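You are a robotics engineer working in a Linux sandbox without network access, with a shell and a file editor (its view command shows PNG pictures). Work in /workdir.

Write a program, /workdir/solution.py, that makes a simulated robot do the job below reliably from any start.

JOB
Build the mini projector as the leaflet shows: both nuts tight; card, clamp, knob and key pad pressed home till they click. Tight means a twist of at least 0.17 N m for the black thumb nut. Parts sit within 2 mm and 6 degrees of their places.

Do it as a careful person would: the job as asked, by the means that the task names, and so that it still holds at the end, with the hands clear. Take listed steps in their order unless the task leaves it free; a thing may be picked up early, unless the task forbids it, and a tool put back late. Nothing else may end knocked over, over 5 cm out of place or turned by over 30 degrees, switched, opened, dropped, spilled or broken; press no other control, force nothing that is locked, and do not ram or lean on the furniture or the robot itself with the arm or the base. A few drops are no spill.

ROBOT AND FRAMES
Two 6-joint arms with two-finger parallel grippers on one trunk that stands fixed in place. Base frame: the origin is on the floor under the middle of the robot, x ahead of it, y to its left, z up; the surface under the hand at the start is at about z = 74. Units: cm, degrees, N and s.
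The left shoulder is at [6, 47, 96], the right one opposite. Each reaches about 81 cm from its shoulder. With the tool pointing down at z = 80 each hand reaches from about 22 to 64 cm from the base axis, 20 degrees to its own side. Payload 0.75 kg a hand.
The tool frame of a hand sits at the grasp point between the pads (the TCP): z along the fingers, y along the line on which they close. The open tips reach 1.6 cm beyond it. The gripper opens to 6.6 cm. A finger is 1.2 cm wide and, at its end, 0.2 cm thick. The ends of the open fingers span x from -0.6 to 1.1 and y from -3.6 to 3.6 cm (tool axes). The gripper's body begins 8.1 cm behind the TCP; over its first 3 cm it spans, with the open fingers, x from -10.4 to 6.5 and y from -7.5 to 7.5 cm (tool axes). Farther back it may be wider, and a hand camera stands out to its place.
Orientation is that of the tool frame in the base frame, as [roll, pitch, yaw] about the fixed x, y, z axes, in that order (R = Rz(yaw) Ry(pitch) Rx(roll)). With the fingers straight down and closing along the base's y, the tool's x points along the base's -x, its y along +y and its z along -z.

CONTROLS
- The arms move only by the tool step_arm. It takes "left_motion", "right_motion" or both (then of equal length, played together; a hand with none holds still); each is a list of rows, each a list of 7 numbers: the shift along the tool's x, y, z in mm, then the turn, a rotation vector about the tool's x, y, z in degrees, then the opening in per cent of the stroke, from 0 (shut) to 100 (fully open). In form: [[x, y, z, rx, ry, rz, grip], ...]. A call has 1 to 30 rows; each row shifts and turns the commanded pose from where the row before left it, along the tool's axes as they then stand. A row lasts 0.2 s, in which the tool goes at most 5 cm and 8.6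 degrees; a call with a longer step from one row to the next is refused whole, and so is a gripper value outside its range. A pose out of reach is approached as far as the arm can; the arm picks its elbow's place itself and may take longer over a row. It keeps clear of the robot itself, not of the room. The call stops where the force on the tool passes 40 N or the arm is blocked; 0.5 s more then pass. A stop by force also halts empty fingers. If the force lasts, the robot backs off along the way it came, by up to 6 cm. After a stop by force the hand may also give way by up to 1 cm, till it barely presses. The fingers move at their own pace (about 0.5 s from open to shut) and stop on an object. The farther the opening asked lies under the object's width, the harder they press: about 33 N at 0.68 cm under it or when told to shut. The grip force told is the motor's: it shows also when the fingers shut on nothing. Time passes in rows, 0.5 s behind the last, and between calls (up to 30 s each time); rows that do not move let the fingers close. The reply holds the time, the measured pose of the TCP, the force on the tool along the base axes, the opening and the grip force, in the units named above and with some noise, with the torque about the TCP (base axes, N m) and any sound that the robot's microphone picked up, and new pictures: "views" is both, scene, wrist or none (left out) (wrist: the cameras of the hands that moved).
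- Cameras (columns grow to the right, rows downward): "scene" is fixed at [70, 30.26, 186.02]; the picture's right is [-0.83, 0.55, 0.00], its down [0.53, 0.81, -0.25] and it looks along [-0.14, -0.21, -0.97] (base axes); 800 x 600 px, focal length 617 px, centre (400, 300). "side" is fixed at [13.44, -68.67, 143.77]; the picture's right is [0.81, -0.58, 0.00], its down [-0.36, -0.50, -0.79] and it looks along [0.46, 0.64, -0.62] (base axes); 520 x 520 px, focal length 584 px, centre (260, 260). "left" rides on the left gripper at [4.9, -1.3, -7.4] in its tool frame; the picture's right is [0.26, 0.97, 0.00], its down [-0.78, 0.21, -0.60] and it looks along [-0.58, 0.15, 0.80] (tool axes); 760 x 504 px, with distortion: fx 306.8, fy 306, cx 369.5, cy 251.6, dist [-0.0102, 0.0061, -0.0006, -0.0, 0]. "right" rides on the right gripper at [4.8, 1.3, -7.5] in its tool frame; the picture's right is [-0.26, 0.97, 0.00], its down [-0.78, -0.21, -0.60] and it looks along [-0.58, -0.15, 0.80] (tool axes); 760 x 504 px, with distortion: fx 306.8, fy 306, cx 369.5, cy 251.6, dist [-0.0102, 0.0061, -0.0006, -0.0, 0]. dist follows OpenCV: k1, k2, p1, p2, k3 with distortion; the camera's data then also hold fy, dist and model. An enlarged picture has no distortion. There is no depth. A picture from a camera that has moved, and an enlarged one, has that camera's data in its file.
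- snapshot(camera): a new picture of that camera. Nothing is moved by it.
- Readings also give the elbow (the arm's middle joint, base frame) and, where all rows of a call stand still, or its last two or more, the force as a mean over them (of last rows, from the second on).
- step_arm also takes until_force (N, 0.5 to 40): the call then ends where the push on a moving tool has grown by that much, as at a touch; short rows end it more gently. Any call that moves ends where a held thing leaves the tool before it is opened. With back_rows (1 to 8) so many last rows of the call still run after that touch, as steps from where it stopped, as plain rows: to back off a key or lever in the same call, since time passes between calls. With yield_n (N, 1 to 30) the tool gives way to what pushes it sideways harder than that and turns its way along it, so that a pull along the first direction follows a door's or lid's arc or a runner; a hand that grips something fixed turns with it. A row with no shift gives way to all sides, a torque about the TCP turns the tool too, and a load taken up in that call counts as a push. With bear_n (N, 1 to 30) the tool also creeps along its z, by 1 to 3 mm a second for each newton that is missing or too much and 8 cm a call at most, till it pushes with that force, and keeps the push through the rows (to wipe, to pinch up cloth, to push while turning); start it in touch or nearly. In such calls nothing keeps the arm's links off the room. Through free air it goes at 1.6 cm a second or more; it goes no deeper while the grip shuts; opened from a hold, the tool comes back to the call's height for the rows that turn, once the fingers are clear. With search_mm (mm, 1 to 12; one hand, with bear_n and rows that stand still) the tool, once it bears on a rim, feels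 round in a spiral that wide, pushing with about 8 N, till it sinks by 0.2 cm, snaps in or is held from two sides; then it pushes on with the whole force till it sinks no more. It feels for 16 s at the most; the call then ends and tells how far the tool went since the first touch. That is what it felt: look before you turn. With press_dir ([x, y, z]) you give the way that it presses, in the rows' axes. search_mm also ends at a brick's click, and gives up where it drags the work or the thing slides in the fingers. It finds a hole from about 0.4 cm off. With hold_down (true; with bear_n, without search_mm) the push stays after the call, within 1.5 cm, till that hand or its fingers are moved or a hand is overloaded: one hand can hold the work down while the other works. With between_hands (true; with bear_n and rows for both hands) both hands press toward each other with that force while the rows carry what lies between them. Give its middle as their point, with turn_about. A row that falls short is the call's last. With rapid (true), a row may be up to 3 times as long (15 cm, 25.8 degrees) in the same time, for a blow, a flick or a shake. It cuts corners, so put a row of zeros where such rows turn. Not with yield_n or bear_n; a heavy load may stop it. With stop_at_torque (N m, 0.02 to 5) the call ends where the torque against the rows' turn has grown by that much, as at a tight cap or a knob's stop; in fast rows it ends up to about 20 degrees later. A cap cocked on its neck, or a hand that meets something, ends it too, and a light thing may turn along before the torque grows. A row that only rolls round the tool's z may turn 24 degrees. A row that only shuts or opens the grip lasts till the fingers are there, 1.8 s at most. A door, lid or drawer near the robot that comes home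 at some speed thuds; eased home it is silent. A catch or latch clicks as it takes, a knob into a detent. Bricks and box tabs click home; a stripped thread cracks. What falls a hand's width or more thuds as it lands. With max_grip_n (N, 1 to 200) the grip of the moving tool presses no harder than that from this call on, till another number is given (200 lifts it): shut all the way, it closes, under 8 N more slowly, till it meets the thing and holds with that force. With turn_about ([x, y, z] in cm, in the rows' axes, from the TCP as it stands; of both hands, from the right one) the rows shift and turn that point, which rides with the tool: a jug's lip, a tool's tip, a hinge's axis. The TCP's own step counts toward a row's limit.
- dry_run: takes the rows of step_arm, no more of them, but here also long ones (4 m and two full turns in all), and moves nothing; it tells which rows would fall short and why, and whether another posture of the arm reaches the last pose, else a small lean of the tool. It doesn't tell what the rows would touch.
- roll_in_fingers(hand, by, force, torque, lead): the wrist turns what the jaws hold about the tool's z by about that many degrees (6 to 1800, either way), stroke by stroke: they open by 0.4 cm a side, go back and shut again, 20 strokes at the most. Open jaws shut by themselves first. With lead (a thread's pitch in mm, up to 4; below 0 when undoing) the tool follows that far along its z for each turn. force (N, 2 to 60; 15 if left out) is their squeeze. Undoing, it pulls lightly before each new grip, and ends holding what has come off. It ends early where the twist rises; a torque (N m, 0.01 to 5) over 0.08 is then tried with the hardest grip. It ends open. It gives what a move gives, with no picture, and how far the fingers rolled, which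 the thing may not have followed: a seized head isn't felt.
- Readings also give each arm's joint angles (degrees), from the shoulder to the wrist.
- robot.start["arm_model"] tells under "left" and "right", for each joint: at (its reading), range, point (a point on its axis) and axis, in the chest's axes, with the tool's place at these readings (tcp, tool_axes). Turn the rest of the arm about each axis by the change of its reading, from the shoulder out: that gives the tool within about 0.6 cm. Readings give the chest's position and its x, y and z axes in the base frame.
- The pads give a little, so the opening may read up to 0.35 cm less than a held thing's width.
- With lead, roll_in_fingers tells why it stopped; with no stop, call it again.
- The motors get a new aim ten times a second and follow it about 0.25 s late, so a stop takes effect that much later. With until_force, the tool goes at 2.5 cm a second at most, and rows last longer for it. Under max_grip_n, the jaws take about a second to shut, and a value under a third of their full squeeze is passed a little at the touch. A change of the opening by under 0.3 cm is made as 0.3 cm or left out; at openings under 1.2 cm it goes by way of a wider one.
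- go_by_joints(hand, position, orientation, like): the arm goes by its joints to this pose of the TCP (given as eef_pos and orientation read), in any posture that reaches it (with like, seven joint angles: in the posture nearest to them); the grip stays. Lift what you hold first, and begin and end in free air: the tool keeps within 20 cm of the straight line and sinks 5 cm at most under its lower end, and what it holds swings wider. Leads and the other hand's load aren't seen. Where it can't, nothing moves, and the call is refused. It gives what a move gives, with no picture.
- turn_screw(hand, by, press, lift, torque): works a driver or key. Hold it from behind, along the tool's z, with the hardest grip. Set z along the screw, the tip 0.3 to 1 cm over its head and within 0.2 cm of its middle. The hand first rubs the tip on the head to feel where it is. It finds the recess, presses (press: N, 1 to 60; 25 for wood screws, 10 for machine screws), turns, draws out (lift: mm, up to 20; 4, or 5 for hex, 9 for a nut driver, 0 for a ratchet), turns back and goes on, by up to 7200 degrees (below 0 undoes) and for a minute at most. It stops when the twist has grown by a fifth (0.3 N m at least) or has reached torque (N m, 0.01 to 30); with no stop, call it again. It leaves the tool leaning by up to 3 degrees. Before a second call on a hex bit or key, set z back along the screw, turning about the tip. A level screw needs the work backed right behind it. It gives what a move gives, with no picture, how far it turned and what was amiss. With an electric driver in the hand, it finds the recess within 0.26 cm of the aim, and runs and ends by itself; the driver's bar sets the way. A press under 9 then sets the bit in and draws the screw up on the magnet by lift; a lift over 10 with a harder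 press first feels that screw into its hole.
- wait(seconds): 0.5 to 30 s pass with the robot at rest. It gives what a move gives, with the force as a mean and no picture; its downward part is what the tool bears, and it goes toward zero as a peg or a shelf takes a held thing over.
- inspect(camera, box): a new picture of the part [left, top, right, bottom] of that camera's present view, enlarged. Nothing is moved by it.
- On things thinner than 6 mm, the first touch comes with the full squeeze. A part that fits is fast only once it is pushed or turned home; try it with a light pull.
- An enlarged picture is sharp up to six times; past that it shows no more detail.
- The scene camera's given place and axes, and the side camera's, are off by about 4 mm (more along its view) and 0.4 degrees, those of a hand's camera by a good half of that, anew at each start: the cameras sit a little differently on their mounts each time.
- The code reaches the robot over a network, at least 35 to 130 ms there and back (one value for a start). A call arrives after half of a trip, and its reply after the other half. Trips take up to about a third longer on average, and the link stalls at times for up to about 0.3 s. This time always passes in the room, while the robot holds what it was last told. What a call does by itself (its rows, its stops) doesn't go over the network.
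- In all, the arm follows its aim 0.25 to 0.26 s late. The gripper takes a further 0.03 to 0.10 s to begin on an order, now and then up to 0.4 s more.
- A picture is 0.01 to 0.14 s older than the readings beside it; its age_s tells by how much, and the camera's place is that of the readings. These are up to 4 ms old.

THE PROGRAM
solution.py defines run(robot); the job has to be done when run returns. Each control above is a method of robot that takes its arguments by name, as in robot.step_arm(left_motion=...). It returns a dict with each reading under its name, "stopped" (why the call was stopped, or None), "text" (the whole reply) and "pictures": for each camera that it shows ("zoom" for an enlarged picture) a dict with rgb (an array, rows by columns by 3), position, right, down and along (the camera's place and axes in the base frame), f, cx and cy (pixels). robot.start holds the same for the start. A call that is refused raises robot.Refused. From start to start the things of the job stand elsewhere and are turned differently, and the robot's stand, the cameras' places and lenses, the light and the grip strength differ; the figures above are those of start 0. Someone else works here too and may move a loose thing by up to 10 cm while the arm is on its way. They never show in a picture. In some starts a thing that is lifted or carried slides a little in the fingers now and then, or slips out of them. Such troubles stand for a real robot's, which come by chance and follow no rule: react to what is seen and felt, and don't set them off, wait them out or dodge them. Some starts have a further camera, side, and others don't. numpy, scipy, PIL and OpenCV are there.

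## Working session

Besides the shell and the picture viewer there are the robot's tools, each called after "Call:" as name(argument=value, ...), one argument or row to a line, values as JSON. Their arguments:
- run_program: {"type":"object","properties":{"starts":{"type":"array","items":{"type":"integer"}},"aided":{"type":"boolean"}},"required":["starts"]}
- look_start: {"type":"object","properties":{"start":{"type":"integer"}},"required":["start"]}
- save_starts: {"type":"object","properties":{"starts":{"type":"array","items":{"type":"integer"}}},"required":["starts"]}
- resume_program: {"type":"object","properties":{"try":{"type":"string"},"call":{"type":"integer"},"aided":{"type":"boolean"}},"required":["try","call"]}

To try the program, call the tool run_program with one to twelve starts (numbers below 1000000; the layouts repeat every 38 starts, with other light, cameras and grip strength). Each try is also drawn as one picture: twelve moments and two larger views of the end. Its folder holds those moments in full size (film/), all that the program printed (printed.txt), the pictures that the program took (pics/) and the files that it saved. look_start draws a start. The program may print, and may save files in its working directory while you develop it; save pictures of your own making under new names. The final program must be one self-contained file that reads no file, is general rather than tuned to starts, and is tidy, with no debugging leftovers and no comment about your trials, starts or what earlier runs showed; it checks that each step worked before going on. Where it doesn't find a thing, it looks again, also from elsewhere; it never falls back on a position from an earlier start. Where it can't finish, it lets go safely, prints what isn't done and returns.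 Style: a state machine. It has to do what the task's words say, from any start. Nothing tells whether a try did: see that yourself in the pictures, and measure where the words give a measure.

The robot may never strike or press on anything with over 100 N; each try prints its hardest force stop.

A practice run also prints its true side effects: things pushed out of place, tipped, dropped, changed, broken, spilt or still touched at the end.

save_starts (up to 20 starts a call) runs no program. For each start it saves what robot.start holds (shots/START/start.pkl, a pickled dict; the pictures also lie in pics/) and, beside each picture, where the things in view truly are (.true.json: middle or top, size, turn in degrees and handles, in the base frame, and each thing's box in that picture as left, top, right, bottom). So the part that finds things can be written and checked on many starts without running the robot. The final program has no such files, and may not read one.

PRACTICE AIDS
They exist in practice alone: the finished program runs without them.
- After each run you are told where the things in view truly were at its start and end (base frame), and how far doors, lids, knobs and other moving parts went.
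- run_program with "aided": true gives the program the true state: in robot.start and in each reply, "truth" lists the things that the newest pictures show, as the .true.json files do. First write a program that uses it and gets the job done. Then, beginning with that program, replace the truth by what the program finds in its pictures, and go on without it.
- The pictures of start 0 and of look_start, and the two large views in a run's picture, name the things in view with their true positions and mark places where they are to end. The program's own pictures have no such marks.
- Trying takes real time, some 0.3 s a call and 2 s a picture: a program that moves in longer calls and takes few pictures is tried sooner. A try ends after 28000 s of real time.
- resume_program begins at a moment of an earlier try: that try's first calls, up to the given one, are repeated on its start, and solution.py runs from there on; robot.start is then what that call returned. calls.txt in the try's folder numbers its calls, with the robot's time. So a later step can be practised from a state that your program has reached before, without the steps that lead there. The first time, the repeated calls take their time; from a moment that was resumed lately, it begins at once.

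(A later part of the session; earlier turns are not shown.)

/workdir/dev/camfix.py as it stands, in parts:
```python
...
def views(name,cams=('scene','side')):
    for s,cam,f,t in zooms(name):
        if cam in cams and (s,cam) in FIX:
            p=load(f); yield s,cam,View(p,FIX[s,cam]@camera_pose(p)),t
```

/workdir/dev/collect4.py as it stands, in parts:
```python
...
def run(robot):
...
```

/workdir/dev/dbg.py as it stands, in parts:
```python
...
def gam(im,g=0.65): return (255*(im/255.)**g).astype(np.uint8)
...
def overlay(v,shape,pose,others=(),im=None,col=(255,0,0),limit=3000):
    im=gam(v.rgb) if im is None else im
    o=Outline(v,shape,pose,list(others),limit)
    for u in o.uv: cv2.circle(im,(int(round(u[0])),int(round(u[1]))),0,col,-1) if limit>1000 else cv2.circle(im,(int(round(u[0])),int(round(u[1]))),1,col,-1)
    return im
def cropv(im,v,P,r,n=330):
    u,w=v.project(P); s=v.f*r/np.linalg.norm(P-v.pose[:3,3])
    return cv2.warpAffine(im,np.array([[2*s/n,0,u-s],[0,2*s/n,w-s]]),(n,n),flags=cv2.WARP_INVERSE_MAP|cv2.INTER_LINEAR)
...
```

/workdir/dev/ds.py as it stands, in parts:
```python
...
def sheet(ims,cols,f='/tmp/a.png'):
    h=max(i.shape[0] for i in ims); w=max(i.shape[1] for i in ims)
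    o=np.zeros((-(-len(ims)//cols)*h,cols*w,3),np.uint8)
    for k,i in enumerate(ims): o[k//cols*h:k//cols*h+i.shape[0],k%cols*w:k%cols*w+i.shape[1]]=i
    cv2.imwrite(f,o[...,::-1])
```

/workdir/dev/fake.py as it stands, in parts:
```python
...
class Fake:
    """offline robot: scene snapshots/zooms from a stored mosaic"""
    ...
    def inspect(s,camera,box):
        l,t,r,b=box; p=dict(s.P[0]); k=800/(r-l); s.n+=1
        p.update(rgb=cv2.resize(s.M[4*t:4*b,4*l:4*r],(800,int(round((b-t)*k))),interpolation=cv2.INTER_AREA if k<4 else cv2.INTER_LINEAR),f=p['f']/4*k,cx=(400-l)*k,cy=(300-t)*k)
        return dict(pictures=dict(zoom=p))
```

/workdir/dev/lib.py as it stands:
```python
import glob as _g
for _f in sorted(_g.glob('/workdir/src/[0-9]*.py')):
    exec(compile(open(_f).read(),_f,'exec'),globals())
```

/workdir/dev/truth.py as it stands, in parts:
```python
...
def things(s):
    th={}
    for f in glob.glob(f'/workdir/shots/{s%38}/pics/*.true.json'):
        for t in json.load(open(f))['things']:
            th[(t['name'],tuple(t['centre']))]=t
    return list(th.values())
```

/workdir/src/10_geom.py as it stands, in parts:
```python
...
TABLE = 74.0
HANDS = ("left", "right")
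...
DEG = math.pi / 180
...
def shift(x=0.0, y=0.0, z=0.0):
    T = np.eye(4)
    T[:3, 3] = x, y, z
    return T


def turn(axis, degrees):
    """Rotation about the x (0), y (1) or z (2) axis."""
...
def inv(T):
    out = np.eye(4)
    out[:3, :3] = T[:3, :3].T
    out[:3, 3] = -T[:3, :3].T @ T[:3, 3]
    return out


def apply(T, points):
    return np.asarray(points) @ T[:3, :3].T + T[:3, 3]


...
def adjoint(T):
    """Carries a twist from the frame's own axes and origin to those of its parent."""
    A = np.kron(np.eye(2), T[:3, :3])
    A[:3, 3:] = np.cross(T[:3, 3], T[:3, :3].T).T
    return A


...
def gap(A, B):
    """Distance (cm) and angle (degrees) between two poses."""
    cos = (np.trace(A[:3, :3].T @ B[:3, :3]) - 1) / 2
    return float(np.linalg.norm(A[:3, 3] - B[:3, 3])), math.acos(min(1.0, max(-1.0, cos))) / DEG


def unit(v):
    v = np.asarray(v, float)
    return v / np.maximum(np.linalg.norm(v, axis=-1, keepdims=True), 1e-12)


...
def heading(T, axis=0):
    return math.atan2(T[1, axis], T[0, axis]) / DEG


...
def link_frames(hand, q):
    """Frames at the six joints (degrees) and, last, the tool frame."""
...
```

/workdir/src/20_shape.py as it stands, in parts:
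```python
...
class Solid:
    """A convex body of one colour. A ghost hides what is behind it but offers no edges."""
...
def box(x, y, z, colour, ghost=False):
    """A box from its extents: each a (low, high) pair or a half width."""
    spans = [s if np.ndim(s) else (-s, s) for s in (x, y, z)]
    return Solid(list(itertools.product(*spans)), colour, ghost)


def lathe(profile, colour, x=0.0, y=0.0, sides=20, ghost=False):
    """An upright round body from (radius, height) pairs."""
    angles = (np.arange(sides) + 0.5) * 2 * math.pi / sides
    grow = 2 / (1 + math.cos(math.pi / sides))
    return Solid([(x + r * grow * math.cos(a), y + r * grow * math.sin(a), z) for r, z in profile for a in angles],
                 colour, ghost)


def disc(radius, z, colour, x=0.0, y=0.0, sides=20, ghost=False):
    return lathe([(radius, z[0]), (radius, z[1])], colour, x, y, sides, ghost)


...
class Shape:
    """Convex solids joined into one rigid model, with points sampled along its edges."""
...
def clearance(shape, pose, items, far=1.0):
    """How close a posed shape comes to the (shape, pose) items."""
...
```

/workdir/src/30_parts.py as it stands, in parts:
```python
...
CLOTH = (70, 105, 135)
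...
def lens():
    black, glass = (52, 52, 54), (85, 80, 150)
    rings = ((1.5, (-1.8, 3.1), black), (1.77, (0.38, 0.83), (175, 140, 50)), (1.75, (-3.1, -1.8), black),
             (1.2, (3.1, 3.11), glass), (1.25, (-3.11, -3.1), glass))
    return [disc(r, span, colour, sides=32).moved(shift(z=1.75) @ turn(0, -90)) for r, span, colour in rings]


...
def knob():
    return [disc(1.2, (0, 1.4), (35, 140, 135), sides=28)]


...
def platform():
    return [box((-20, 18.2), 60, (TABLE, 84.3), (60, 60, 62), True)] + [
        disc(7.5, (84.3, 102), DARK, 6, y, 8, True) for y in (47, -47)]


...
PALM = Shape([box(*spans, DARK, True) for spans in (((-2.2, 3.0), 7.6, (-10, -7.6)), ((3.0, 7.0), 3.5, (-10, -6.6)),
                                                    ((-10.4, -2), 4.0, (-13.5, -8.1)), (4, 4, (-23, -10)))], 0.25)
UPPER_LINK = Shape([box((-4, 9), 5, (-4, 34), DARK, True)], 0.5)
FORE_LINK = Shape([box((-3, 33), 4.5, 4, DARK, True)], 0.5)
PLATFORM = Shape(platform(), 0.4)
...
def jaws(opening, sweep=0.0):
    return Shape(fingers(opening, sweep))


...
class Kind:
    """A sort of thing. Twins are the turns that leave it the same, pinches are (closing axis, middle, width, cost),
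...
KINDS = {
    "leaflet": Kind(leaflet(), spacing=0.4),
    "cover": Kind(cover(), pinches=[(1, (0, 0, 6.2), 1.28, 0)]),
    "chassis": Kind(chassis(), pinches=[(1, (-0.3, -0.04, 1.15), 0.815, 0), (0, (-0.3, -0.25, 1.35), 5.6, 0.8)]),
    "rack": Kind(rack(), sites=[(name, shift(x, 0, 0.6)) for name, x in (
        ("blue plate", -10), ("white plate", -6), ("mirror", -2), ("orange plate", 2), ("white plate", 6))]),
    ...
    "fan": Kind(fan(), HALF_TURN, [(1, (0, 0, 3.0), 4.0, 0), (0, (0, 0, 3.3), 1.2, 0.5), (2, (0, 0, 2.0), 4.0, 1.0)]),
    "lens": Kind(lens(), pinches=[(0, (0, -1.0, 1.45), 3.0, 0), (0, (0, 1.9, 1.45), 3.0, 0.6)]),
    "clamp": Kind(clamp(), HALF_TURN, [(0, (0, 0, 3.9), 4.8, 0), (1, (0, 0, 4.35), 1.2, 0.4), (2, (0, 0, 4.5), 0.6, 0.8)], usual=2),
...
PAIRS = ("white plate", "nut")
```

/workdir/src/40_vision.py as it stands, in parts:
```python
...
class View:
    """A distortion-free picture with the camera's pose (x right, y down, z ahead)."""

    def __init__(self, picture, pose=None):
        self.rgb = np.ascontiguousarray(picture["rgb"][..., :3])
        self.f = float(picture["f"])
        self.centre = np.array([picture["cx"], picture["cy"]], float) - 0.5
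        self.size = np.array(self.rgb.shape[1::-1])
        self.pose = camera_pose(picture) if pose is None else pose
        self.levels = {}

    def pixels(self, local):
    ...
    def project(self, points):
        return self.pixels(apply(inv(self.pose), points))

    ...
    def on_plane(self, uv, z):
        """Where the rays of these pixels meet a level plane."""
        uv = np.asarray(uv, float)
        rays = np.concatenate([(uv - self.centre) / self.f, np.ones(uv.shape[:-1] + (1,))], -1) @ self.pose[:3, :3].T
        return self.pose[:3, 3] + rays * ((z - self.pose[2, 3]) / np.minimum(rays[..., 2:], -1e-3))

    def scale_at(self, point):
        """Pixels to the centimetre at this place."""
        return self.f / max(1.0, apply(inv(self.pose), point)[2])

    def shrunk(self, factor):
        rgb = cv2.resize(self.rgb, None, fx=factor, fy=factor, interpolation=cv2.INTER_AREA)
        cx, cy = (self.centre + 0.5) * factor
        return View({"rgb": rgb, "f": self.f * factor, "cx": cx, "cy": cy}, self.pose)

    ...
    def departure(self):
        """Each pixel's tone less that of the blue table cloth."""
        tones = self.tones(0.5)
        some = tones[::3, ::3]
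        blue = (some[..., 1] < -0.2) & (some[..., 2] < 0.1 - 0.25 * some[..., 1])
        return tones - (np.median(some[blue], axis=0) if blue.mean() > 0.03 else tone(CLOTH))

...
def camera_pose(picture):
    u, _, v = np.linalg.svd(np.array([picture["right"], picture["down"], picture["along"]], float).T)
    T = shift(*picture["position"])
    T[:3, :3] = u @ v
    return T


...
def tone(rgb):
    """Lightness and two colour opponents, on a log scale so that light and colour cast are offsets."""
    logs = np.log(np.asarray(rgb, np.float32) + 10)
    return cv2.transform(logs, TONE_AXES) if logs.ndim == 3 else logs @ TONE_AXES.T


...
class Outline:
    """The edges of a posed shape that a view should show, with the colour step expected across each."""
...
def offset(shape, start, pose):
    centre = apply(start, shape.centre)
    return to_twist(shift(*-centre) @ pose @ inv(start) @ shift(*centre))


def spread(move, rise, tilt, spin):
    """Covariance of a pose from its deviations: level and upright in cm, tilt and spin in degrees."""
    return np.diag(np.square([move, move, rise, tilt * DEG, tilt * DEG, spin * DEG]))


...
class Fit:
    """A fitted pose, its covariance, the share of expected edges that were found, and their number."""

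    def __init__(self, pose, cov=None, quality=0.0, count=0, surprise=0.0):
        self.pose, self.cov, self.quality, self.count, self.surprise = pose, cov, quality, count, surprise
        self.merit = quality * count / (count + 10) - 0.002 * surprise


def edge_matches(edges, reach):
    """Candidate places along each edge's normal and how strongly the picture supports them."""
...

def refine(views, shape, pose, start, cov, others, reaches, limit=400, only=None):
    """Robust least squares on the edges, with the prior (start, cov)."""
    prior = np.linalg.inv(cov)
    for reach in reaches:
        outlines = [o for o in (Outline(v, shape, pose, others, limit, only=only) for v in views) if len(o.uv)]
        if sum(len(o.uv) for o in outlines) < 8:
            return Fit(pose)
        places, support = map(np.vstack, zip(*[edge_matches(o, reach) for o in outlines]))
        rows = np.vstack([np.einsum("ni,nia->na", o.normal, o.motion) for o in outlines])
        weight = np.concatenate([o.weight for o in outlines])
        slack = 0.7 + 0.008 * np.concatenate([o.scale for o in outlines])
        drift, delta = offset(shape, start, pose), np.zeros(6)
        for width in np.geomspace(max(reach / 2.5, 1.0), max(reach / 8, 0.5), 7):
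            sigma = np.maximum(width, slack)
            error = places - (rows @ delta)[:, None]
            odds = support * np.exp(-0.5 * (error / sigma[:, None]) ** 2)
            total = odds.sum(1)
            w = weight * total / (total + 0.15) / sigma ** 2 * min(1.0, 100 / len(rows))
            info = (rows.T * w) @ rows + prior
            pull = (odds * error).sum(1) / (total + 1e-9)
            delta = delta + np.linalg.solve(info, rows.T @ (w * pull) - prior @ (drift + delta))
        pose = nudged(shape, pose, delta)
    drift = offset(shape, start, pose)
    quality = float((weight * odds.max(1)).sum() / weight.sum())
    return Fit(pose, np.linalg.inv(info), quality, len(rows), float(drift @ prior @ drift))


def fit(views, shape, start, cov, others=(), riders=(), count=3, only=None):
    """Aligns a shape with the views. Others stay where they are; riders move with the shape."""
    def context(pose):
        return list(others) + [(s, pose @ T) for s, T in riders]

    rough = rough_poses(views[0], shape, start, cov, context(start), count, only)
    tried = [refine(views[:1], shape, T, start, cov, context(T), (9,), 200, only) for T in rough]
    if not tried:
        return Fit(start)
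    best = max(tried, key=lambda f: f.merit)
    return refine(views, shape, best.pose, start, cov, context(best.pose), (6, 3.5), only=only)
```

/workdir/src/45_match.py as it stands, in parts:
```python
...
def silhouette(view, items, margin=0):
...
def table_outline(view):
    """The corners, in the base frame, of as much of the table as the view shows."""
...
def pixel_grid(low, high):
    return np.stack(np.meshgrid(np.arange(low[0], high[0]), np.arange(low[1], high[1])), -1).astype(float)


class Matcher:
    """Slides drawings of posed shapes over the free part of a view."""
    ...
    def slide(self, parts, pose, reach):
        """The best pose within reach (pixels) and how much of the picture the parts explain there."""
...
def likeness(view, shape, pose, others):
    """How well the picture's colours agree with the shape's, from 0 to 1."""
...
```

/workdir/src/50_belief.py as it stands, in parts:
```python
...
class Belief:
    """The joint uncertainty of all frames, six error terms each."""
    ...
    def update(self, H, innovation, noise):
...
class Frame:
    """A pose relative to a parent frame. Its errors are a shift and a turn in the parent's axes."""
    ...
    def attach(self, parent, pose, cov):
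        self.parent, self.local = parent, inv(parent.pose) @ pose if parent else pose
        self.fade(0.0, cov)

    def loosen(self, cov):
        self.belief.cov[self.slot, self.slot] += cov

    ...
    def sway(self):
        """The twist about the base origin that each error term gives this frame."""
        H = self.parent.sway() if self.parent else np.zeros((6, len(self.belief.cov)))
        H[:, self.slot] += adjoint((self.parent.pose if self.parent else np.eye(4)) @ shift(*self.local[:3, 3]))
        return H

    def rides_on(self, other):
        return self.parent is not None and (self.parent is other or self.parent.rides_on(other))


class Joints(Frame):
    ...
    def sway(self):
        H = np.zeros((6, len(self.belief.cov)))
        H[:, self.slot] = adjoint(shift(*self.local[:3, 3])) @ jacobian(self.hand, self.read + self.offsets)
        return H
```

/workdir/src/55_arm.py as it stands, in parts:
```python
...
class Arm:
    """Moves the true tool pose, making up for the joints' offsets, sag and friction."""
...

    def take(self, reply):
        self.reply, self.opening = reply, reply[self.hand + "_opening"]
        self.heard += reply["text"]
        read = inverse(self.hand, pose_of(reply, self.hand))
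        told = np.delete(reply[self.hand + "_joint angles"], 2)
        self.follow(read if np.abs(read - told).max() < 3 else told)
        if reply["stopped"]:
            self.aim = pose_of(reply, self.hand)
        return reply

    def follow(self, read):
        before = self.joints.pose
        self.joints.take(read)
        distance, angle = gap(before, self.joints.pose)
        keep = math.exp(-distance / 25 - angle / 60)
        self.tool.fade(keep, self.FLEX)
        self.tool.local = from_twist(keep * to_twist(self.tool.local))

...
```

View /tmp/a.png

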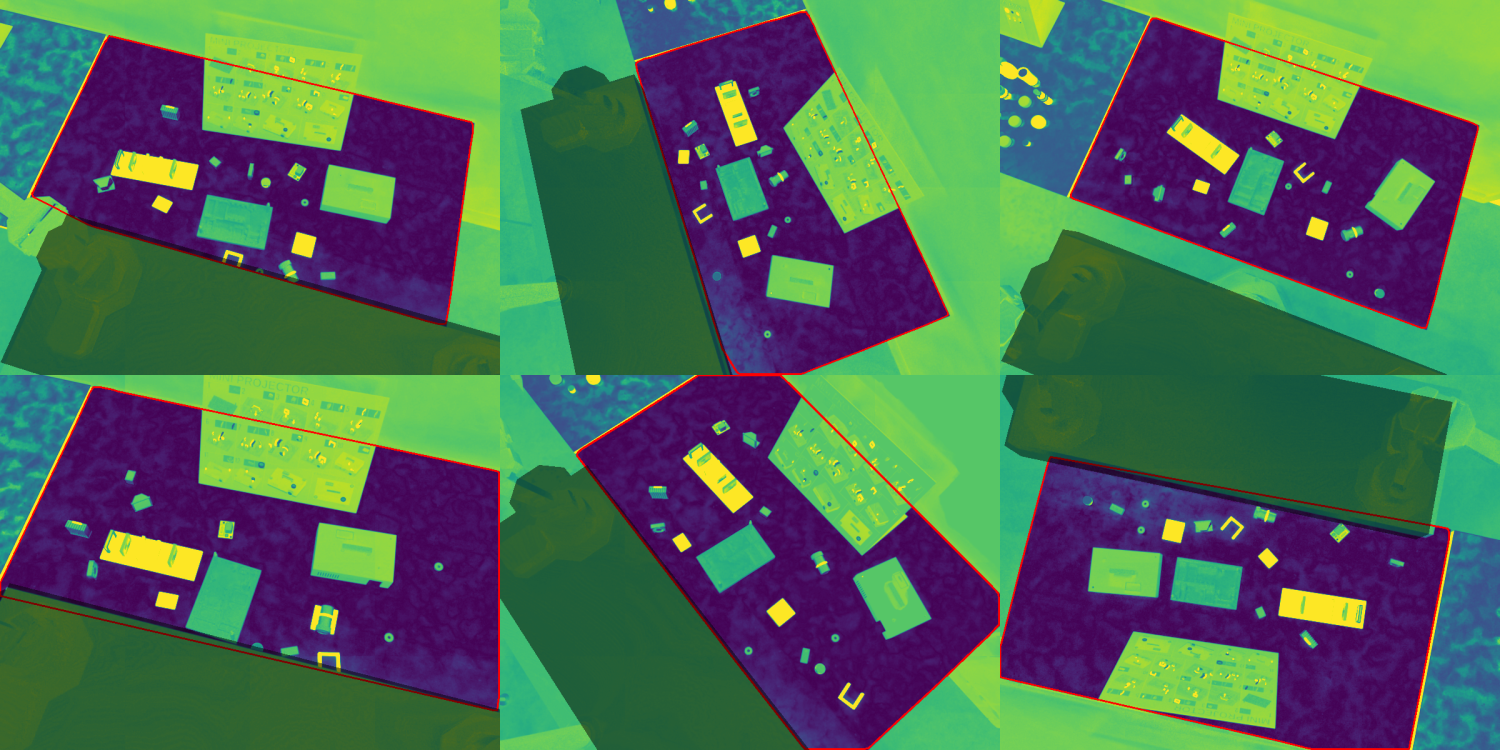

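```bash
cd /workdir; python - <<'E'
p='src/40_vision.py'; s=open(p).read()
s=s.replace('''    """A distortion-free picture with the camera's pose (x right, y down, z ahead)."""

    def __init__(self, picture, pose=None):''','''    """A distortion-free picture and the frame of its camera (x right, y down, z ahead)."""

    def __init__(self, picture, camera):''')
s=s.replace('''        self.pose = camera_pose(picture) if pose is None else pose
        self.levels = {}
''','''        self.camera, self.levels = camera, {}

    @property
    def pose(self):
        return self.camera.pose
''')
s=s.replace('"cy": cy}, self.pose)','"cy": cy}, self.camera)')
s=s.replace('''    return refine(views, shape, best.pose, start, cov, context(best.pose), (6, 3.5), only=only)''','''    return refine(views, shape, best.pose, start, cov, context(best.pose), (6, 3.5), only=only)''')
# single view only
s=s.replace("def refine(views, shape","def refine(view, shape").replace('''        outlines = [o for o in (Outline(v, shape, pose, others, limit, only=only) for v in views) if len(o.uv)]
        if sum(len(o.uv) for o in outlines) < 8:
            return Fit(pose)
        places, support = map(np.vstack, zip(*[edge_matches(o, reach) for o in outlines]))
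        rows = np.vstack([np.einsum("ni,nia->na", o.normal, o.motion) for o in outlines])
        weight = np.concatenate([o.weight for o in outlines])
        slack = 0.7 + 0.008 * np.concatenate([o.scale for o in outlines])
''','''        edges = Outline(view, shape, pose, others, limit, only=only)
        if len(edges.uv) < 8:
            return Fit(pose)
        places, support = edge_matches(edges, reach)
        rows = np.einsum("ni,nia->na", edges.normal, edges.motion)
        weight, slack = edges.weight, 0.7 + 0.008 * edges.scale
''')
s=s.replace("def fit(views,","def fit(view,").replace("with the views.","with the view.").replace("views[0]","view").replace("views[:1]","view").replace("refine(views,","refine(view,")
open(p,'w').write(s)
p='src/30_parts.py'; s=open(p).read()
s=s.replace('''"lens": Kind(lens(), pinches=[''','''"lens": Kind(lens(), [shift(z=1.75) @ turn(1, angle) @ shift(z=-1.75) for angle in range(0, 360, 90)],
                 [''')
open(p,'w').write(s)
p='src/55_arm.py'; s=open(p).read()
s=s.replace('''    def take(self, reply):''','''    def hand_items(self):
        return [(jaws(round(self.opening, 1)), self.pose), (PALM, self.pose)]

    def link_items(self):
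        frames = link_frames(self.hand, self.joints.read)
        return [(UPPER_LINK, frames[1]), (FORE_LINK, frames[2])]

    def take(self, reply):''')
open(p,'w').write(s)
E
cat >> dev/dbg.py <<'E'
import types
def V(p,pose=None): return View(p,types.SimpleNamespace(pose=camera_pose(p) if pose is None else pose))
E
cat > src/60_sight.py <<'E'


# ---------------------------------------------------------------- what is where

ON_TABLE = spread(3.0, 0.02, 0.1, 20)
TUMBLED = spread(3.0, 0.2, 5, 20)
IN_HOLDER = spread(0.05, 0.02, 0.8, 0.8)
MODEL_ERROR = spread(0.015, 0.015, 0.12, 0.12)


class Thing(Frame):
    def __init__(self, belief, name):
        super().__init__(belief, None, np.eye(4), np.zeros((6, 6)))
        self.name, self.kind, self.shape = name, KINDS[name], KINDS[name].shape
        self.known = self.seated = False

    @property
    def centre(self):
        return apply(self.pose, self.shape.centre)


class World:
    """The things on the table, and the looks that find them and keep the arms' calibration."""

    def __init__(self, robot):
        self.robot, self.belief = robot, Belief()
        self.arms = {hand: Arm(robot, self.belief, hand) for hand in HANDS}
        self.cameras = {hand: arm.camera for hand, arm in self.arms.items()}
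        self.cameras["scene"] = Frame(self.belief, None, camera_pose(robot.start["pictures"]["scene"]), spread(0.4, 0.8, 0.4, 0.4))
        self.things = [Thing(self.belief, name) for name in list(KINDS) + list(PAIRS)]
        self.table = np.zeros((0, 2), np.float32)

    def named(self, name):
        return next(thing for thing in self.things if thing.name == name)

    def missing(self):
        return [thing for thing in self.things if not thing.known]

    def riders(self, frame):
        return [thing for thing in self.things if thing.known and thing.rides_on(frame)]

    def forget(self, thing):
        for lost in [thing] + self.riders(thing):
            lost.known = False

    def obstacles(self, *without):
        left_out = [thing for frame in without for thing in [frame] + self.riders(frame)]
        return [(PLATFORM, np.eye(4))] + [(t.shape, t.pose) for t in self.things if t.known and t not in left_out]

    def occluders(self, view, *without):
        items = self.obstacles(*without)
        for arm in self.arms.values():
            items += arm.hand_items() + ([] if arm.camera is view.camera else arm.link_items())
        return items

    def view(self, eye, centre=None, radius=0.0):
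        """A new picture from a camera, enlarged round a place if one is given."""
        picture, camera = self.robot.start["pictures"][eye], self.cameras[eye]
        size = np.array(picture["rgb"].shape[1::-1])
        low, span = np.zeros(2), size
        if centre is not None:
            whole = View(picture, camera)
            span = size * np.clip(2 * max(radius, 5.6) * whole.scale_at(centre) / size[1], 1 / 6, 1)
            low = np.clip(whole.project(centre) - span / 2, 0, size - span)
        corners = [int(round(v)) for v in (*low, *(low + span))]
        return View(self.robot.inspect(camera=eye, box=corners)["pictures"]["zoom"], camera)

    # -- measuring known things

    def lever(self, camera, frame, shape):
        """How the error terms move a shape, about its centre, as the camera sees it."""
        return adjoint(shift(*-apply(frame.pose, shape.centre))) @ (frame.sway() - camera.sway())

    def doubt(self, camera, frame, shape):
        H = self.lever(camera, frame, shape)
        return H @ self.belief.cov @ H.T

    def absorb(self, camera, frame, shape, found, prior):
        """Feeds what a fit adds to its prior into the filter. A thing that has clearly moved is loosened first."""
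        posterior = np.linalg.inv(found.cov)
        noise = np.linalg.inv(posterior - 0.999 * np.linalg.inv(prior))
        seen = noise @ posterior @ offset(shape, frame.pose, found.pose)
        ray = np.r_[apply(frame.pose, shape.centre) - camera.pose[:3, 3], 0, 0, 0]
        noise = noise + MODEL_ERROR + np.outer(ray, ray) * (0.02 / shape.radius) ** 2
        if isinstance(frame, Thing) and seen @ np.linalg.solve(self.doubt(camera, frame, shape) + noise, seen) > 30:
            frame.loosen(spread(0.5, 0.5, 5, 5) if frame.parent else spread(0.5, 0.01, 0.05, 5))
        self.belief.update(self.lever(camera, frame, shape), seen, noise)

    def measure(self, view, thing, slacks=((0.1, 1),), least=0.27):
        """Fits a known thing in a view, allowing in turn for each slack (cm, degrees). True if it was seen."""
        others = self.occluders(view, thing)
        riders = [(t.shape, inv(thing.pose) @ t.pose) for t in self.riders(thing)]
        tried = []
        for move, spin in slacks:
            free = spread(move, move, spin, spin) if thing.parent else spread(move, 0.05, 0.3, spin)
            prior = 1.5 * self.doubt(view.camera, thing, thing.shape) + free
            tried.append((fit(view, thing.shape, thing.pose, prior, others, riders), prior))
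            if tried[-1][0].merit > least + 0.15:
                break
        found, prior = max(tried, key=lambda pair: pair[0].merit)
        note("measure", thing, view, found)
        if found.merit > least:
            self.absorb(view.camera, thing, thing.shape, found, prior)
        return found.merit > least

    def measure_fingers(self, view, arm):
        """The fingers in the hand's own picture show how its camera is mounted."""
        shape = jaws(round(arm.opening, 2))
        prior = 1.5 * self.doubt(view.camera, arm.tool, shape) + MODEL_ERROR
        found = fit(view, shape, arm.pose, prior)
        note("fingers", arm, view, found)
        if found.merit > 0.4:
            self.absorb(view.camera, arm.tool, shape, found, prior)

    # -- finding missing things

    def free_pixels(self, view):
        """Where the view shows the table with nothing known before it."""
        slab = Shape([Solid([(x, y, z) for x, y in self.table for z in (TABLE, TABLE + 0.1)], CLOTH, True)], 20)
        grid = pixel_grid((0, 0), view.size // 4 + 1) * 4
        places = view.on_plane(grid.reshape(-1, 2), TABLE)
        sides = slab.planes[np.abs(slab.planes[:, 2]) < 0.5]
        on_table = ((places @ sides[:, :3].T + sides[:, 3]).max(1) < -1).reshape(grid.shape[:2])
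        on_table = np.kron(on_table, np.ones((4, 4), bool))[:view.size[1], :view.size[0]]
        margin = int(0.35 * view.scale_at(view.on_plane(view.size / 2, TABLE)) + 0.5)
        return on_table & ~silhouette(view, self.occluders(view), margin)

    def blobs(self, view, least):
        """Unexplained patches of at least this area (square cm), as (pixel, radius in cm)."""
        marked = (np.linalg.norm(view.departure[..., 1:], axis=2) > 0.19) & self.free_pixels(view)
        marked = cv2.morphologyEx(marked.astype(np.uint8), cv2.MORPH_OPEN, np.ones((3, 3), np.uint8))
        _, _, stats, middles = cv2.connectedComponentsWithStats(marked)
        found = []
        for (_, _, width, height, area), uv in zip(stats[1:], middles[1:]):
            scale = view.scale_at(view.on_plane(uv, TABLE))
            if area > least * scale ** 2:
                found.append((uv, math.hypot(width, height) / 2 / scale))
        return found

    def guesses(self, view, direction, radius, names, tumbled):
        """What the blob in this direction may be, as (merit, name, fit, contents)."""
        def ground(z):
            return view.on_plane(view.project(direction), z)

        large = KINDS[names[0]].large
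        small = view.shrunk(min(1.0, (2.5 if large else 7) / view.scale_at(ground(TABLE))))
        matcher, drawn = Matcher(small, self.free_pixels(small)), []
        reach = int((0.6 * radius + 1) * small.scale_at(ground(TABLE)))
        lacking = [thing.name for thing in self.missing()]
        for name in names:
            kind = KINDS[name]
            contents = [(KINDS[n].shape, T) for n, T in kind.sites if n in lacking]
            for rest, load in itertools.product(kind.rests if tumbled else kind.rests[:kind.usual],
                                                [contents, []] if name == "cradle" and contents else [contents]):
                span = 360 // sum(np.allclose((rest @ twin)[2, :3], rest[2, :3]) for twin in kind.twins)
                for yaw in range(-20, 21, 5) if name == "leaflet" else range(0, span, 15):
                    pose = turn(2, yaw) @ rest
                    centre = apply(pose, kind.shape.centre)
                    pose = shift(*ground(centre[2]) - centre) @ pose
                    drawn.append((*matcher.slide([(kind.shape, np.eye(4))] + load, pose, reach), name, load))
        drawn.sort(key=lambda entry: -entry[0])
        chosen, others = [], self.occluders(view)
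        for gain, pose, name, load in drawn:
            alike = [T for _, T, n, _ in chosen if n == name]
            fresh = all(gap(T, pose @ twin)[1] > 35 for T in alike for twin in KINDS[name].twins)
            if gain > 0.6 * drawn[0][0] > 0 and len(chosen) < 6 and len(alike) < 3 and fresh:
                chosen.append((gain / drawn[0][0], pose, name, load))
        results = []
        for share, pose, name, load in chosen:
            shape = KINDS[name].shape
            pose = matcher.slide([(shape, np.eye(4))] + load, pose, reach // 2)[1]
            centre = apply(pose, shape.centre)
            H = adjoint(shift(*-centre)) @ view.camera.sway()
            errors, ray = np.sqrt(np.diag(H @ self.belief.cov @ H.T)), np.r_[centre - view.pose[:3, 3], 0, 0, 0]
            prior = spread(*[0.5 if large else 0.2] * 2, (4 if tumbled else 0.5) + errors[3:5].max() / DEG, 6)
            found = fit(view, shape, pose, prior + np.outer(ray, ray) * (errors[2] / ray[2]) ** 2, others, load, 2)
            colours = likeness(view, shape, found.pose, others + [(s, found.pose @ T) for s, T in load])
            note("guess", name, view, found, share, colours)
            results.append((found.merit * (0.5 + 0.5 * share) * (0.6 + 0.4 * colours), name, found, load))
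        return results

    def enter(self, thing, camera, found, contents):
        """Notes a newly found thing, and what it holds."""
        rest = min(thing.kind.rests, key=lambda T: np.linalg.norm(T[2, :3] - found.pose[2, :3]))
        pose = turn(2, heading(found.pose @ inv(rest))) @ rest
        pose = shift(*(apply(found.pose, thing.shape.centre) - apply(pose, thing.shape.centre))[:2]) @ pose
        thing.attach(None, pose, ON_TABLE if any(rest is T for T in thing.kind.rests[:thing.kind.usual]) else TUMBLED)
        thing.known = True
        self.belief.update(self.lever(camera, thing, thing.shape), offset(thing.shape, pose, found.pose), 2 * found.cov + MODEL_ERROR)
        for shape, site in contents:
            held = next((t for t in self.missing() if t.shape is shape), None)
            if held:
                held.attach(thing, thing.pose @ site, IN_HOLDER)
                held.known = True

    def discover(self, eye, tumbled=False):
        """Looks for the missing things among what a camera shows on the table."""
        view = self.view(eye)
        if eye == "scene" and not len(self.table):
            self.table = cv2.convexHull(table_outline(view).astype(np.float32))[:, 0]
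        for least, wanted in ((150, lambda t: t.name == "leaflet"), (40, lambda t: t.kind.large),
                              (1.2, lambda t: not t.kind.large), (1.2, lambda t: not t.kind.large)):
            names = list(dict.fromkeys(t.name for t in self.missing() if wanted(t)))
            guesses = []
            for uv, radius in self.blobs(view, least) if names else []:
                place = view.on_plane(uv, TABLE + 1.5)
                if least > 100:
                    guesses += self.guesses(view, place, radius, names, False)
                elif radius < 9 or least > 10:
                    guesses += self.guesses(self.view(eye, place, radius + 4), place, radius, names, tumbled)
            for merit, name, found, contents in sorted(guesses, key=lambda guess: -guess[0]):
                thing = next((t for t in self.missing() if t.name == name), None)
                if thing and merit > 0.2 and clearance(thing.shape, found.pose, self.obstacles()[1:]) > -0.3:
                    note("enter", name, view, found, merit)
                    self.enter(thing, view.camera, found, contents)
E
cat > src/05_note.py <<'E'
def note(*args):
    pass


E
cat > dev/t_survey.py <<'E'
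from fake import *
import lib,sys,time
NAMES={'projector chassis':'chassis','finned lamp block':'lamp','reflector funnel':'funnel','grooved lens plate':'white plate','orange heat filter':'orange plate','blue picture panel':'blue plate','green framed mirror':'mirror','cooling fan':'fan','green main board':'board','speaker':'speaker','projector lens':'lens','white projector cover':'cover','red driver card':'card','yellow lens clamp':'clamp','black thumb nut':'nut'}
LOG=[]
lib.note=lambda *a:LOG.append(a[:2]+a[3:])
def check(w,s):
    out=[]
    for t in things(s):
        c=[x for x in w.things if x.name==NAMES[t['name']] and x.known]
        if not c: continue
        x=min(c,key=lambda x:np.linalg.norm(x.centre-t['centre'])); e=np.linalg.norm(x.centre-t['centre']); per=360/(len(x.kind.twins) if x.name!='lens' else 1)
        a=(heading(x.pose)-t['yaw']+per/2)%per-per/2
        if e>1.2 or (abs(a)>6 and x.name!='nut'): out.append('%s %.1f %.0f'%(x.name,e,a))
    return out
if __name__=='__main__':
  ims=[]
  for s in map(int,sys.argv[1].split(',')):
    r=Fake(s); w=World(r); LOG.clear()
    for h in HANDS: w.arms[h].follow(r.q[h])
    t=time.time(); w.discover('scene'); print(s,'%.1fs'%(time.time()-t),r.n,'missing',[t.name for t in w.missing()],'bad',check(w,s))
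    print('  ',' '.join('%s %.2f'%(a[1],a[3]) for a in LOG if a[0]=='enter'))
    if len(sys.argv)>2:
        for a in LOG:
            if a[0]=='guess' and a[2].merit>.2: print('    ',a[1],a[2].pose[:2,3].round(0),round(heading(a[2].pose)),'%.2f %.2f %.2f'%(a[2].merit,a[3],a[4]))
    v=w.view('scene'); im=gam(v.rgb)
    for t in w.things:
        if t.known: overlay(v,t.shape,t.pose,im=im)
    ims.append(im)
  sheet(ims,2)
E
cd dev; export OMP_NUM_THREADS=1 OPENBLAS_NUM_THREADS=1; python t_survey.py 1,3,7,21,31,26
```

```text
1 20.0s 22 missing ['knob'] bad ['white plate 2.4 1', 'orange plate 2.4 1', 'blue plate 2.4 1', 'white plate 2.4 1', 'mirror 2.4 1']
   leaflet 0.58 cover 0.61 rack 0.59 chassis 0.49 stand 0.66 funnel 0.52 board 0.51 speaker 0.49 cradle 0.47 lamp 0.47 fan 0.46 clamp 0.43 nut 0.42 keypad 0.40 nut 0.34 lens 0.32
3 17.1s 20 missing ['knob'] bad ['white plate 1.3 -0', 'orange plate 1.3 -0', 'blue plate 1.3 -0', 'white plate 1.3 -0', 'mirror 1.3 -0', 'lens 1.2 1']
   leaflet 0.63 cover 0.71 rack 0.54 chassis 0.50 stand 0.70 funnel 0.67 fan 0.63 board 0.63 cradle 0.60 clamp 0.51 speaker 0.43 nut 0.42 keypad 0.40 lamp 0.39 lens 0.37 nut 0.33
7 17.4s 20 missing ['knob'] bad ['white plate 1.5 0', 'orange plate 1.6 0', 'blue plate 1.4 0', 'white plate 1.6 0', 'mirror 1.5 0']
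   leaflet 0.60 cover 0.58 rack 0.46 chassis 0.44 lamp 0.61 board 0.60 funnel 0.59 speaker 0.56 stand 0.56 fan 0.53 clamp 0.49 nut 0.44 cradle 0.43 nut 0.42 lens 0.35 keypad 0.34
21 17.4s 24 missing ['knob'] bad ['lamp 1.9 0', 'white plate 1.4 1', 'orange plate 1.4 1', 'blue plate 1.4 1', 'white plate 1.4 1', 'mirror 1.4 1', 'fan 1.5 1', 'board 1.6 0', 'speaker 2.0 -0', 'lens 2.8 0', 'card 1.3 0', 'nut 2.4 -7']
   leaflet 0.58 cover 0.61 rack 0.60 chassis 0.47 funnel 0.67 stand 0.66 board 0.56 fan 0.55 speaker 0.49 lamp 0.45 nut 0.43 cradle 0.40 nut 0.32 clamp 0.44 keypad 0.40
31 17.9s 20 missing ['knob'] bad ['chassis 1.4 -0']
   leaflet 0.51 cover 0.57 rack 0.55 chassis 0.49 funnel 0.68 board 0.61 speaker 0.55 fan 0.54 stand 0.54 lamp 0.45 cradle 0.45 lens 0.42 clamp 0.40 keypad 0.39 nut 0.38 nut 0.28
26 17.8s 23 missing ['knob'] bad ['chassis 5.7 -0', 'lamp 5.8 -1', 'funnel 7.5 -0', 'white plate 6.1 -1', 'orange plate 6.0 -1', 'blue plate 6.1 -1', 'white plate 6.0 -1', 'mirror 6.0 -1', 'fan 7.0 0', 'board 6.6 -0', 'speaker 6.0 -0', 'lens 8.3 -0', 'cover 5.3 -1', 'card 6.1 -1', 'clamp 6.7 -1']
   leaflet 0.64 cover 0.67 chassis 0.59 rack 0.58 cradle 0.58 lamp 0.55 stand 0.49 speaker 0.47 board 0.44 clamp 0.43 keypad 0.43 fan 0.38 funnel 0.37 lens 0.34 nut 0.32 nut 0.30
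```

```bash
cd /workdir; python - <<'E'
p='src/60_sight.py'; s=open(p).read()
s=s.replace('''            prior = spread(*[0.5 if large else 0.2] * 2, (4 if tumbled else 0.5) + errors[3:5].max() / DEG, 6)
            found = fit(view, shape, pose, prior + np.outer(ray, ray) * (errors[2] / ray[2]) ** 2, others, load, 2)
''','''            prior = spread(*[0.5 if large else 0.2] * 2, (4 if tumbled else 0.5) + errors[3:5].max() / DEG, 6)
            found = fit(view, shape, pose, prior + np.outer(ray, ray) * (errors[2] / ray[2]) ** 2, others, load, 2)
''')
s=s.replace('''        thing.attach(None, pose, ON_TABLE if any(rest is T for T in thing.kind.rests[:thing.kind.usual]) else TUMBLED)
        thing.known = True
        self.belief.update(self.lever(camera, thing, thing.shape), offset(thing.shape, pose, found.pose), 2 * found.cov + MODEL_ERROR)
''','''        level = thing.name != "leaflet" and any(rest is T for T in thing.kind.rests[:thing.kind.usual])
        thing.attach(None, pose, ON_TABLE if level else TUMBLED)
        thing.known = True
        self.absorb(camera, thing, thing.shape, found)
''')
s=s.replace('''    def absorb(self, camera, frame, shape, found, prior):''','''    def absorb(self, camera, frame, shape, found):''')
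s=s.replace('''0.999 * np.linalg.inv(prior))
        seen = noise @ posterior @ offset(shape, frame.pose, found.pose)
''','''0.999 * np.linalg.inv(found.prior))
        seen = offset(shape, frame.pose, found.start) + noise @ posterior @ offset(shape, found.start, found.pose)
''')
s=s.replace("(0.02 / shape.radius) ** 2","(0.01 + 0.0005 * np.linalg.norm(ray)) ** 2 / shape.radius ** 2")
s=s.replace("tried.append((fit(view, thing.shape, thing.pose, prior, others, riders), prior))","tried.append(fit(view, thing.shape, thing.pose, prior, others, riders))")
s=s.replace("tried[-1][0].merit","tried[-1].merit").replace("found, prior = max(tried, key=lambda pair: pair[0].merit)","found = max(tried, key=lambda f: f.merit)")
s=s.replace("found, prior)","found)")
s=s.replace("TUMBLED = spread(3.0, 0.2, 5, 20)","TUMBLED = spread(3.0, 0.3, 5, 20)")
open(p,'w').write(s)
p='src/40_vision.py'; s=open(p).read()
s=s.replace('''    """A fitted pose, its covariance, the share of expected edges that were found, and their number."""

    def __init__(self, pose, cov=None, quality=0.0, count=0, surprise=0.0):
        self.pose, self.cov, self.quality, self.count, self.surprise = pose, cov, quality, count, surprise
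        self.merit = quality * count / (count + 10) - 0.002 * surprise
''','''    """A fitted pose with its covariance, the prior it began from, and a merit: about the share of edges found."""

    def __init__(self, pose, cov=None, start=None, prior=None, merit=0.0):
        self.pose, self.cov, self.start, self.prior, self.merit = pose, cov, start, prior, merit
''')
s=s.replace("return Fit(pose, np.linalg.inv(info), quality, len(rows), float(drift @ prior @ drift))","return Fit(pose, np.linalg.inv(info), start, cov, quality * len(rows) / (len(rows) + 10) - 0.002 * drift @ prior @ drift)")
open(p,'w').write(s)
E
cat > /tmp/t.py <<'E'
import sys,time; sys.path.insert(0,'/workdir/dev')
from t_survey import *
ims=[]
for s,uv in ((1,(425,291)),(3,(347,441)),(7,(607,469)),(31,(512,469)),(26,(139,200))):
    r=Fake(s); p=r.inspect('scene',[uv[0]-20,uv[1]-15,uv[0]+20,uv[1]+15])['pictures']['zoom']; v=V(p); ims.append(cv2.resize(p['rgb'],(300,225))); print(p['rgb'][300,400],p['rgb'][30,30],v.departure[300,400],tone((35,140,135))-tone(CLOTH))
sheet(ims,5)
E
cd dev; export OMP_NUM_THREADS=1 OPENBLAS_NUM_THREADS=1; python /tmp/t.py; cp /tmp/a.png /tmp/b.png; python t_survey.py 26 v | grep -v "rack\|chassis\|cover\|leaflet  " | head -60
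```

```text
[ 47 120 116] [48 65 77] [-0.045 -0.319  0.418] [-0.139 -0.518  0.609]
[ 66 112 105] [ 71  91 107] [ 0.089 -0.076  0.251] [-0.139 -0.518  0.609]
[ 57 128 128] [ 87 117 144] [-0.053 -0.2    0.347] [-0.139 -0.518  0.609]
[ 82 198 200] [ 65  88 108] [-0.032 -0.271  0.384] [-0.139 -0.518  0.609]
[ 81 139 139] [ 77 107 132] [ 0.173 -0.015  0.221] [-0.139 -0.518  0.609]
     leaflet [ 38. -10.] 5 0.37 1.00 0.68
     leaflet [ 38. -10.] 5 0.37 1.00 0.68
     leaflet [60.  6.] 4 0.66 1.00 0.90
     knob [ 27. -36.] -2 0.24 1.00 0.44
     nut [ 24. -19.] 2 0.37 1.00 0.67
     keypad [ 28. -27.] 76 0.44 1.00 0.89
     lens [21. 16.] -7 0.41 1.00 0.86
     clamp [28.  6.] -118 0.48 1.00 0.97
     clamp [24.  8.] 62 0.33 0.61 0.69
     clamp [27.  9.] -28 0.33 0.60 0.73
     cradle [31. -9.] 89 0.54 1.00 0.98
     cradle [31. -9.] -90 0.39 1.00 0.95
     cradle [ 30. -10.] 180 0.21 0.94 0.93
     funnel [28. -1.] -163 0.40 1.00 0.78
     board [21. 38.] -34 0.56 1.00 0.74
     nut [ 32. -19.] 15 0.43 1.00 0.70
     fan [16. 62.] 2 0.36 1.00 0.92
     fan [14. 63.] 89 0.36 1.00 0.92
     fan [15. 62.] 124 0.33 0.98 0.90
     stand [33. 19.] 54 0.44 1.00 0.97
     fan [26. 55.] -5 0.45 1.00 0.70
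     speaker [48. 20.] 126 0.61 1.00 0.95
     speaker [48. 20.] 169 0.32 0.81 0.81
     speaker [48. 20.] 73 0.29 0.79 0.80
     lamp [53. 35.] -38 0.58 1.00 0.84
     lamp [53. 35.] 142 0.40 0.94 0.71
     keypad [53. 35.] 52 0.26 0.70 0.74
     knob [ 28. -35.] -2 0.24 1.00 0.44
```

View /tmp/b.png

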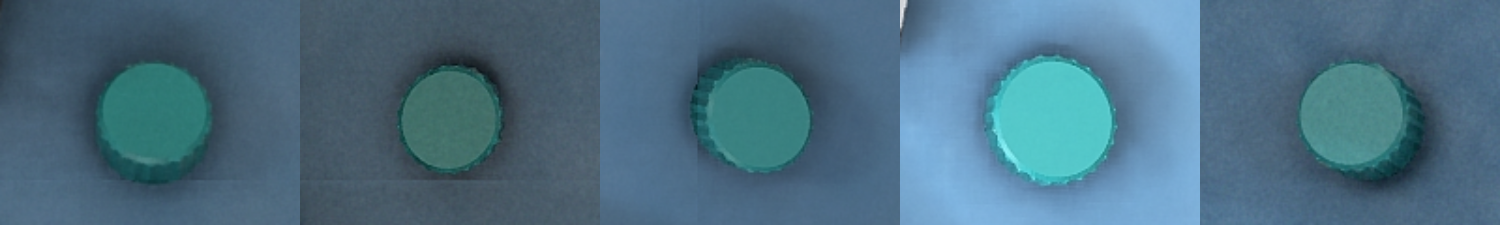

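```bash
cd /workdir; python - <<'E'
p='src/30_parts.py'; s=open(p).read()
s=s.replace("[disc(1.2, (0, 1.4), (35, 140, 135), sides=28)]","[lathe([(1.2, 0), (1.2, 1.3), (1.1, 1.4)], (60, 135, 130), sides=28)]")
s=s.replace("box((-20, 18.2), 60, (TABLE, 84.3)","box((-20, 18.2), 61.5, (TABLE + 1, 84.3)")
open(p,'w').write(s)
p='src/60_sight.py'; s=open(p).read()
s=s.replace("clearance(thing.shape, found.pose, self.obstacles()[1:]) > -0.3","found.pose[0, 3] > 17 and clearance(thing.shape, found.pose, self.obstacles()[1:]) > -0.3")
open(p,'w').write(s)
E
cd dev; export OMP_NUM_THREADS=1 OPENBLAS_NUM_THREADS=1; python t_survey.py 1,3,7,21,31,26; python - <<'E'
import cProfile,pstats,sys
sys.argv=['x','3']
from t_survey import *
r=Fake(3); w=World(r)
for h in HANDS: w.arms[h].follow(r.q[h])
cProfile.run("w.discover('scene')",'/tmp/p'); pstats.Stats('/tmp/p').sort_stats('tottime').print_stats(8)
E
```

```text
1 16.3s 20 missing ['knob', 'nut'] bad ['chassis 1.6 1', 'funnel 1.5 0', 'white plate 1.4 0', 'orange plate 1.3 0', 'blue plate 1.4 0', 'white plate 1.3 0', 'mirror 1.3 0', 'cover 1.5 1', 'card 1.6 1', 'nut 23.4 10']
   leaflet 0.58 cover 0.64 rack 0.63 chassis 0.54 stand 0.65 funnel 0.53 board 0.51 speaker 0.50 cradle 0.49 nut 0.47 lamp 0.47 fan 0.46 clamp 0.44 keypad 0.44 lens 0.39
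3 15.0s 17 missing [] bad []
   leaflet 0.63 cover 0.72 rack 0.59 chassis 0.52 stand 0.70 funnel 0.68 cradle 0.64 fan 0.63 board 0.62 clamp 0.51 keypad 0.46 nut 0.44 speaker 0.44 lamp 0.41 lens 0.37 nut 0.34 knob 0.21
7 16.2s 18 missing ['knob'] bad []
   leaflet 0.60 cover 0.59 rack 0.53 chassis 0.47 lamp 0.61 funnel 0.60 board 0.60 stand 0.57 speaker 0.56 fan 0.54 clamp 0.50 nut 0.47 cradle 0.46 nut 0.45 keypad 0.40 lens 0.35
21 15.3s 16 missing [] bad ['funnel 1.3 0', 'white plate 1.3 1', 'orange plate 1.2 1', 'blue plate 1.3 1', 'white plate 1.2 1', 'mirror 1.3 1', 'clamp 0.4 -90']
   leaflet 0.58 rack 0.63 cover 0.62 chassis 0.50 funnel 0.71 stand 0.66 board 0.57 fan 0.55 speaker 0.51 keypad 0.48 lamp 0.46 nut 0.46 clamp 0.41 cradle 0.39 nut 0.38 knob 0.22
31 15.4s 25 missing ['knob'] bad ['funnel 1.4 0', 'white plate 1.4 0', 'orange plate 1.3 0', 'blue plate 1.4 0', 'white plate 1.4 0', 'mirror 1.4 0', 'cover 1.2 1']
   leaflet 0.51 rack 0.60 cover 0.58 chassis 0.51 funnel 0.68 board 0.61 speaker 0.56 fan 0.54 stand 0.50 cradle 0.49 lamp 0.46 keypad 0.45 lens 0.42 clamp 0.41 nut 0.41 nut 0.29
26 14.0s 17 missing [] bad ['chassis 1.6 -0', 'lamp 2.2 -1', 'funnel 1.5 -0', 'white plate 2.3 -1', 'orange plate 2.3 -1', 'blue plate 2.4 -1', 'white plate 2.2 -1', 'mirror 2.3 -1', 'fan 2.0 0', 'board 2.7 -0', 'speaker 2.3 -1', 'lens 1.5 -0', 'cover 2.2 -1', 'card 1.7 -1', 'clamp 2.7 -1', 'nut 1.5 -7']
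   leaflet 0.64 cover 0.68 rack 0.64 chassis 0.48 speaker 0.60 lamp 0.54 cradle 0.53 board 0.50 clamp 0.47 stand 0.43 keypad 0.42 fan 0.40 lens 0.38 nut 0.38 funnel 0.37 nut 0.32 knob 0.23
Mon Dec 28 19:14:11 2026    /tmp/p

         2464156 function calls (2463765 primitive calls) in 14.776 seconds

   Ordered by: internal time
   List reduced from 365 to 8 due to restriction <8>

   ncalls  tottime  percall  cumtime  percall filename:lineno(function)
     3473    6.368    0.002    6.368    0.002 {matchTemplate}
     3763    2.375    0.001    4.328    0.001 /workdir/src/40_vision.py:80(cast)
   146352    1.604    0.000    1.604    0.000 {method 'reduce' of 'numpy.ufunc' objects}
       49    0.251    0.005    1.333    0.027 /workdir/src/40_vision.py:177(rough_poses)
     3473    0.240    0.000   11.254    0.003 /workdir/src/45_match.py:46(slide)
      241    0.225    0.001    0.597    0.002 /workdir/src/40_vision.py:148(response)
    33720    0.156    0.000    0.161    0.000 /workdir/src/10_geom.py:41(apply)
    21527    0.156    0.000    0.156    0.000 /workdir/src/40_vision.py:19(pixels)
```

```bash
cd /workdir; python - <<'E'
p='src/60_sight.py'; s=open(p).read()
a=s.index("        ray = np.r_[apply(frame.pose, shape.centre) - camera.pose"); b=s.index("        if isinstance(frame, Thing) and seen")
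s=s[:a]+'''        noise = noise + model_error(apply(frame.pose, shape.centre) - camera.pose[:3, 3], shape.radius)
'''+s[b:]
s=s.replace('''MODEL_ERROR = spread(0.015, 0.015, 0.12, 0.12)
''','''

def model_error(ray, radius):
    """The covariance that blur and small faults of a model leave in a pose, for a thing of this size at this ray."""
    blur = 0.008 + 0.0006 * np.linalg.norm(ray)
    cov = np.diag(np.square([blur] * 3 + [0.08 * DEG + blur / radius] * 3))
    cov[:3, :3] += np.outer(ray, ray) * (blur / radius) ** 2
    cov[3:, 3:] += (np.eye(3) - np.outer(unit(ray), unit(ray))) * (1.5 * blur / radius) ** 2
    return cov
''')
s=s.replace("shape) + MODEL_ERROR","shape) + spread(0.02, 0.02, 0.1, 0.1)")
s=s.replace("(2.5 if large else 7)","(2.0 if large else 5.5)").replace("(0.6 * radius + 1)","(0.4 * radius + 0.7)")
open(p,'w').write(s)
E
cat > /tmp/t.py <<'E'
import sys,time; sys.path.insert(0,'/workdir/dev')
from t_survey import *
ims=[]
for s,uv in ((1,(425,291)),(3,(347,441)),(7,(607,469)),(31,(512,469)),(26,(139,200))):
    r=Fake(s); p=r.inspect('scene',[uv[0]-60,uv[1]-45,uv[0]+60,uv[1]+45])['pictures']['zoom']; v=V(p); P=v.on_plane([400,300],75); sh=KINDS['knob'].shape
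    best=[]
    for R in (1.15,1.2,1.25,1.3,1.35):
      for H in (1.2,1.4,1.6,1.8):
        sh=Shape([lathe([(R, 0), (R, H-.1), (R-.1, H)], (60, 135, 130), sides=28)]); F=fit(v,sh,shift(P[0],P[1],74),spread(.5,.5,.3,1)); best.append((round(F.merit,2),R,H,F,sh))
    best.sort(key=lambda b:-b[0]); print([b[:3] for b in best[:4]]); F,sh=best[0][3:]
    ims.append(cropv(overlay(v,sh,F.pose),v,apply(F.pose,sh.centre),2,300))
sheet(ims,5)
E
cd dev; export OMP_NUM_THREADS=1 OPENBLAS_NUM_THREADS=1; python /tmp/t.py; cp /tmp/a.png /tmp/b.png; python t_survey.py 1,21,31,26 | grep miss
```

```text
[(np.float64(0.45), 1.35, 1.4), (np.float64(0.4), 1.35, 1.2), (np.float64(0.34), 1.35, 1.8), (np.float64(0.33), 1.35, 1.6)]
[(np.float64(0.48), 1.35, 1.8), (np.float64(0.47), 1.35, 1.6), (np.float64(0.46), 1.35, 1.4), (np.float64(0.45), 1.35, 1.2)]
[(np.float64(0.54), 1.35, 1.4), (np.float64(0.49), 1.35, 1.2), (np.float64(0.47), 1.35, 1.6), (np.float64(0.45), 1.35, 1.8)]
[(np.float64(0.43), 1.35, 1.4), (np.float64(0.43), 1.35, 1.6), (np.float64(0.43), 1.35, 1.8), (np.float64(0.41), 1.35, 1.2)]
[(np.float64(0.46), 1.35, 1.4), (np.float64(0.45), 1.35, 1.6), (np.float64(0.41), 1.35, 1.8), (np.float64(0.4), 1.35, 1.2)]
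1 12.2s 19 missing ['knob'] bad ['chassis 1.3 1']
21 11.1s 17 missing ['knob'] bad ['chassis 1.5 0', 'speaker 1.2 -1', 'lens 1.4 0', 'cover 1.2 0']
31 11.6s 18 missing ['knob'] bad []
26 11.4s 17 missing [] bad ['fan 1.4 0', 'board 1.3 -0', 'clamp 1.2 -1']
```

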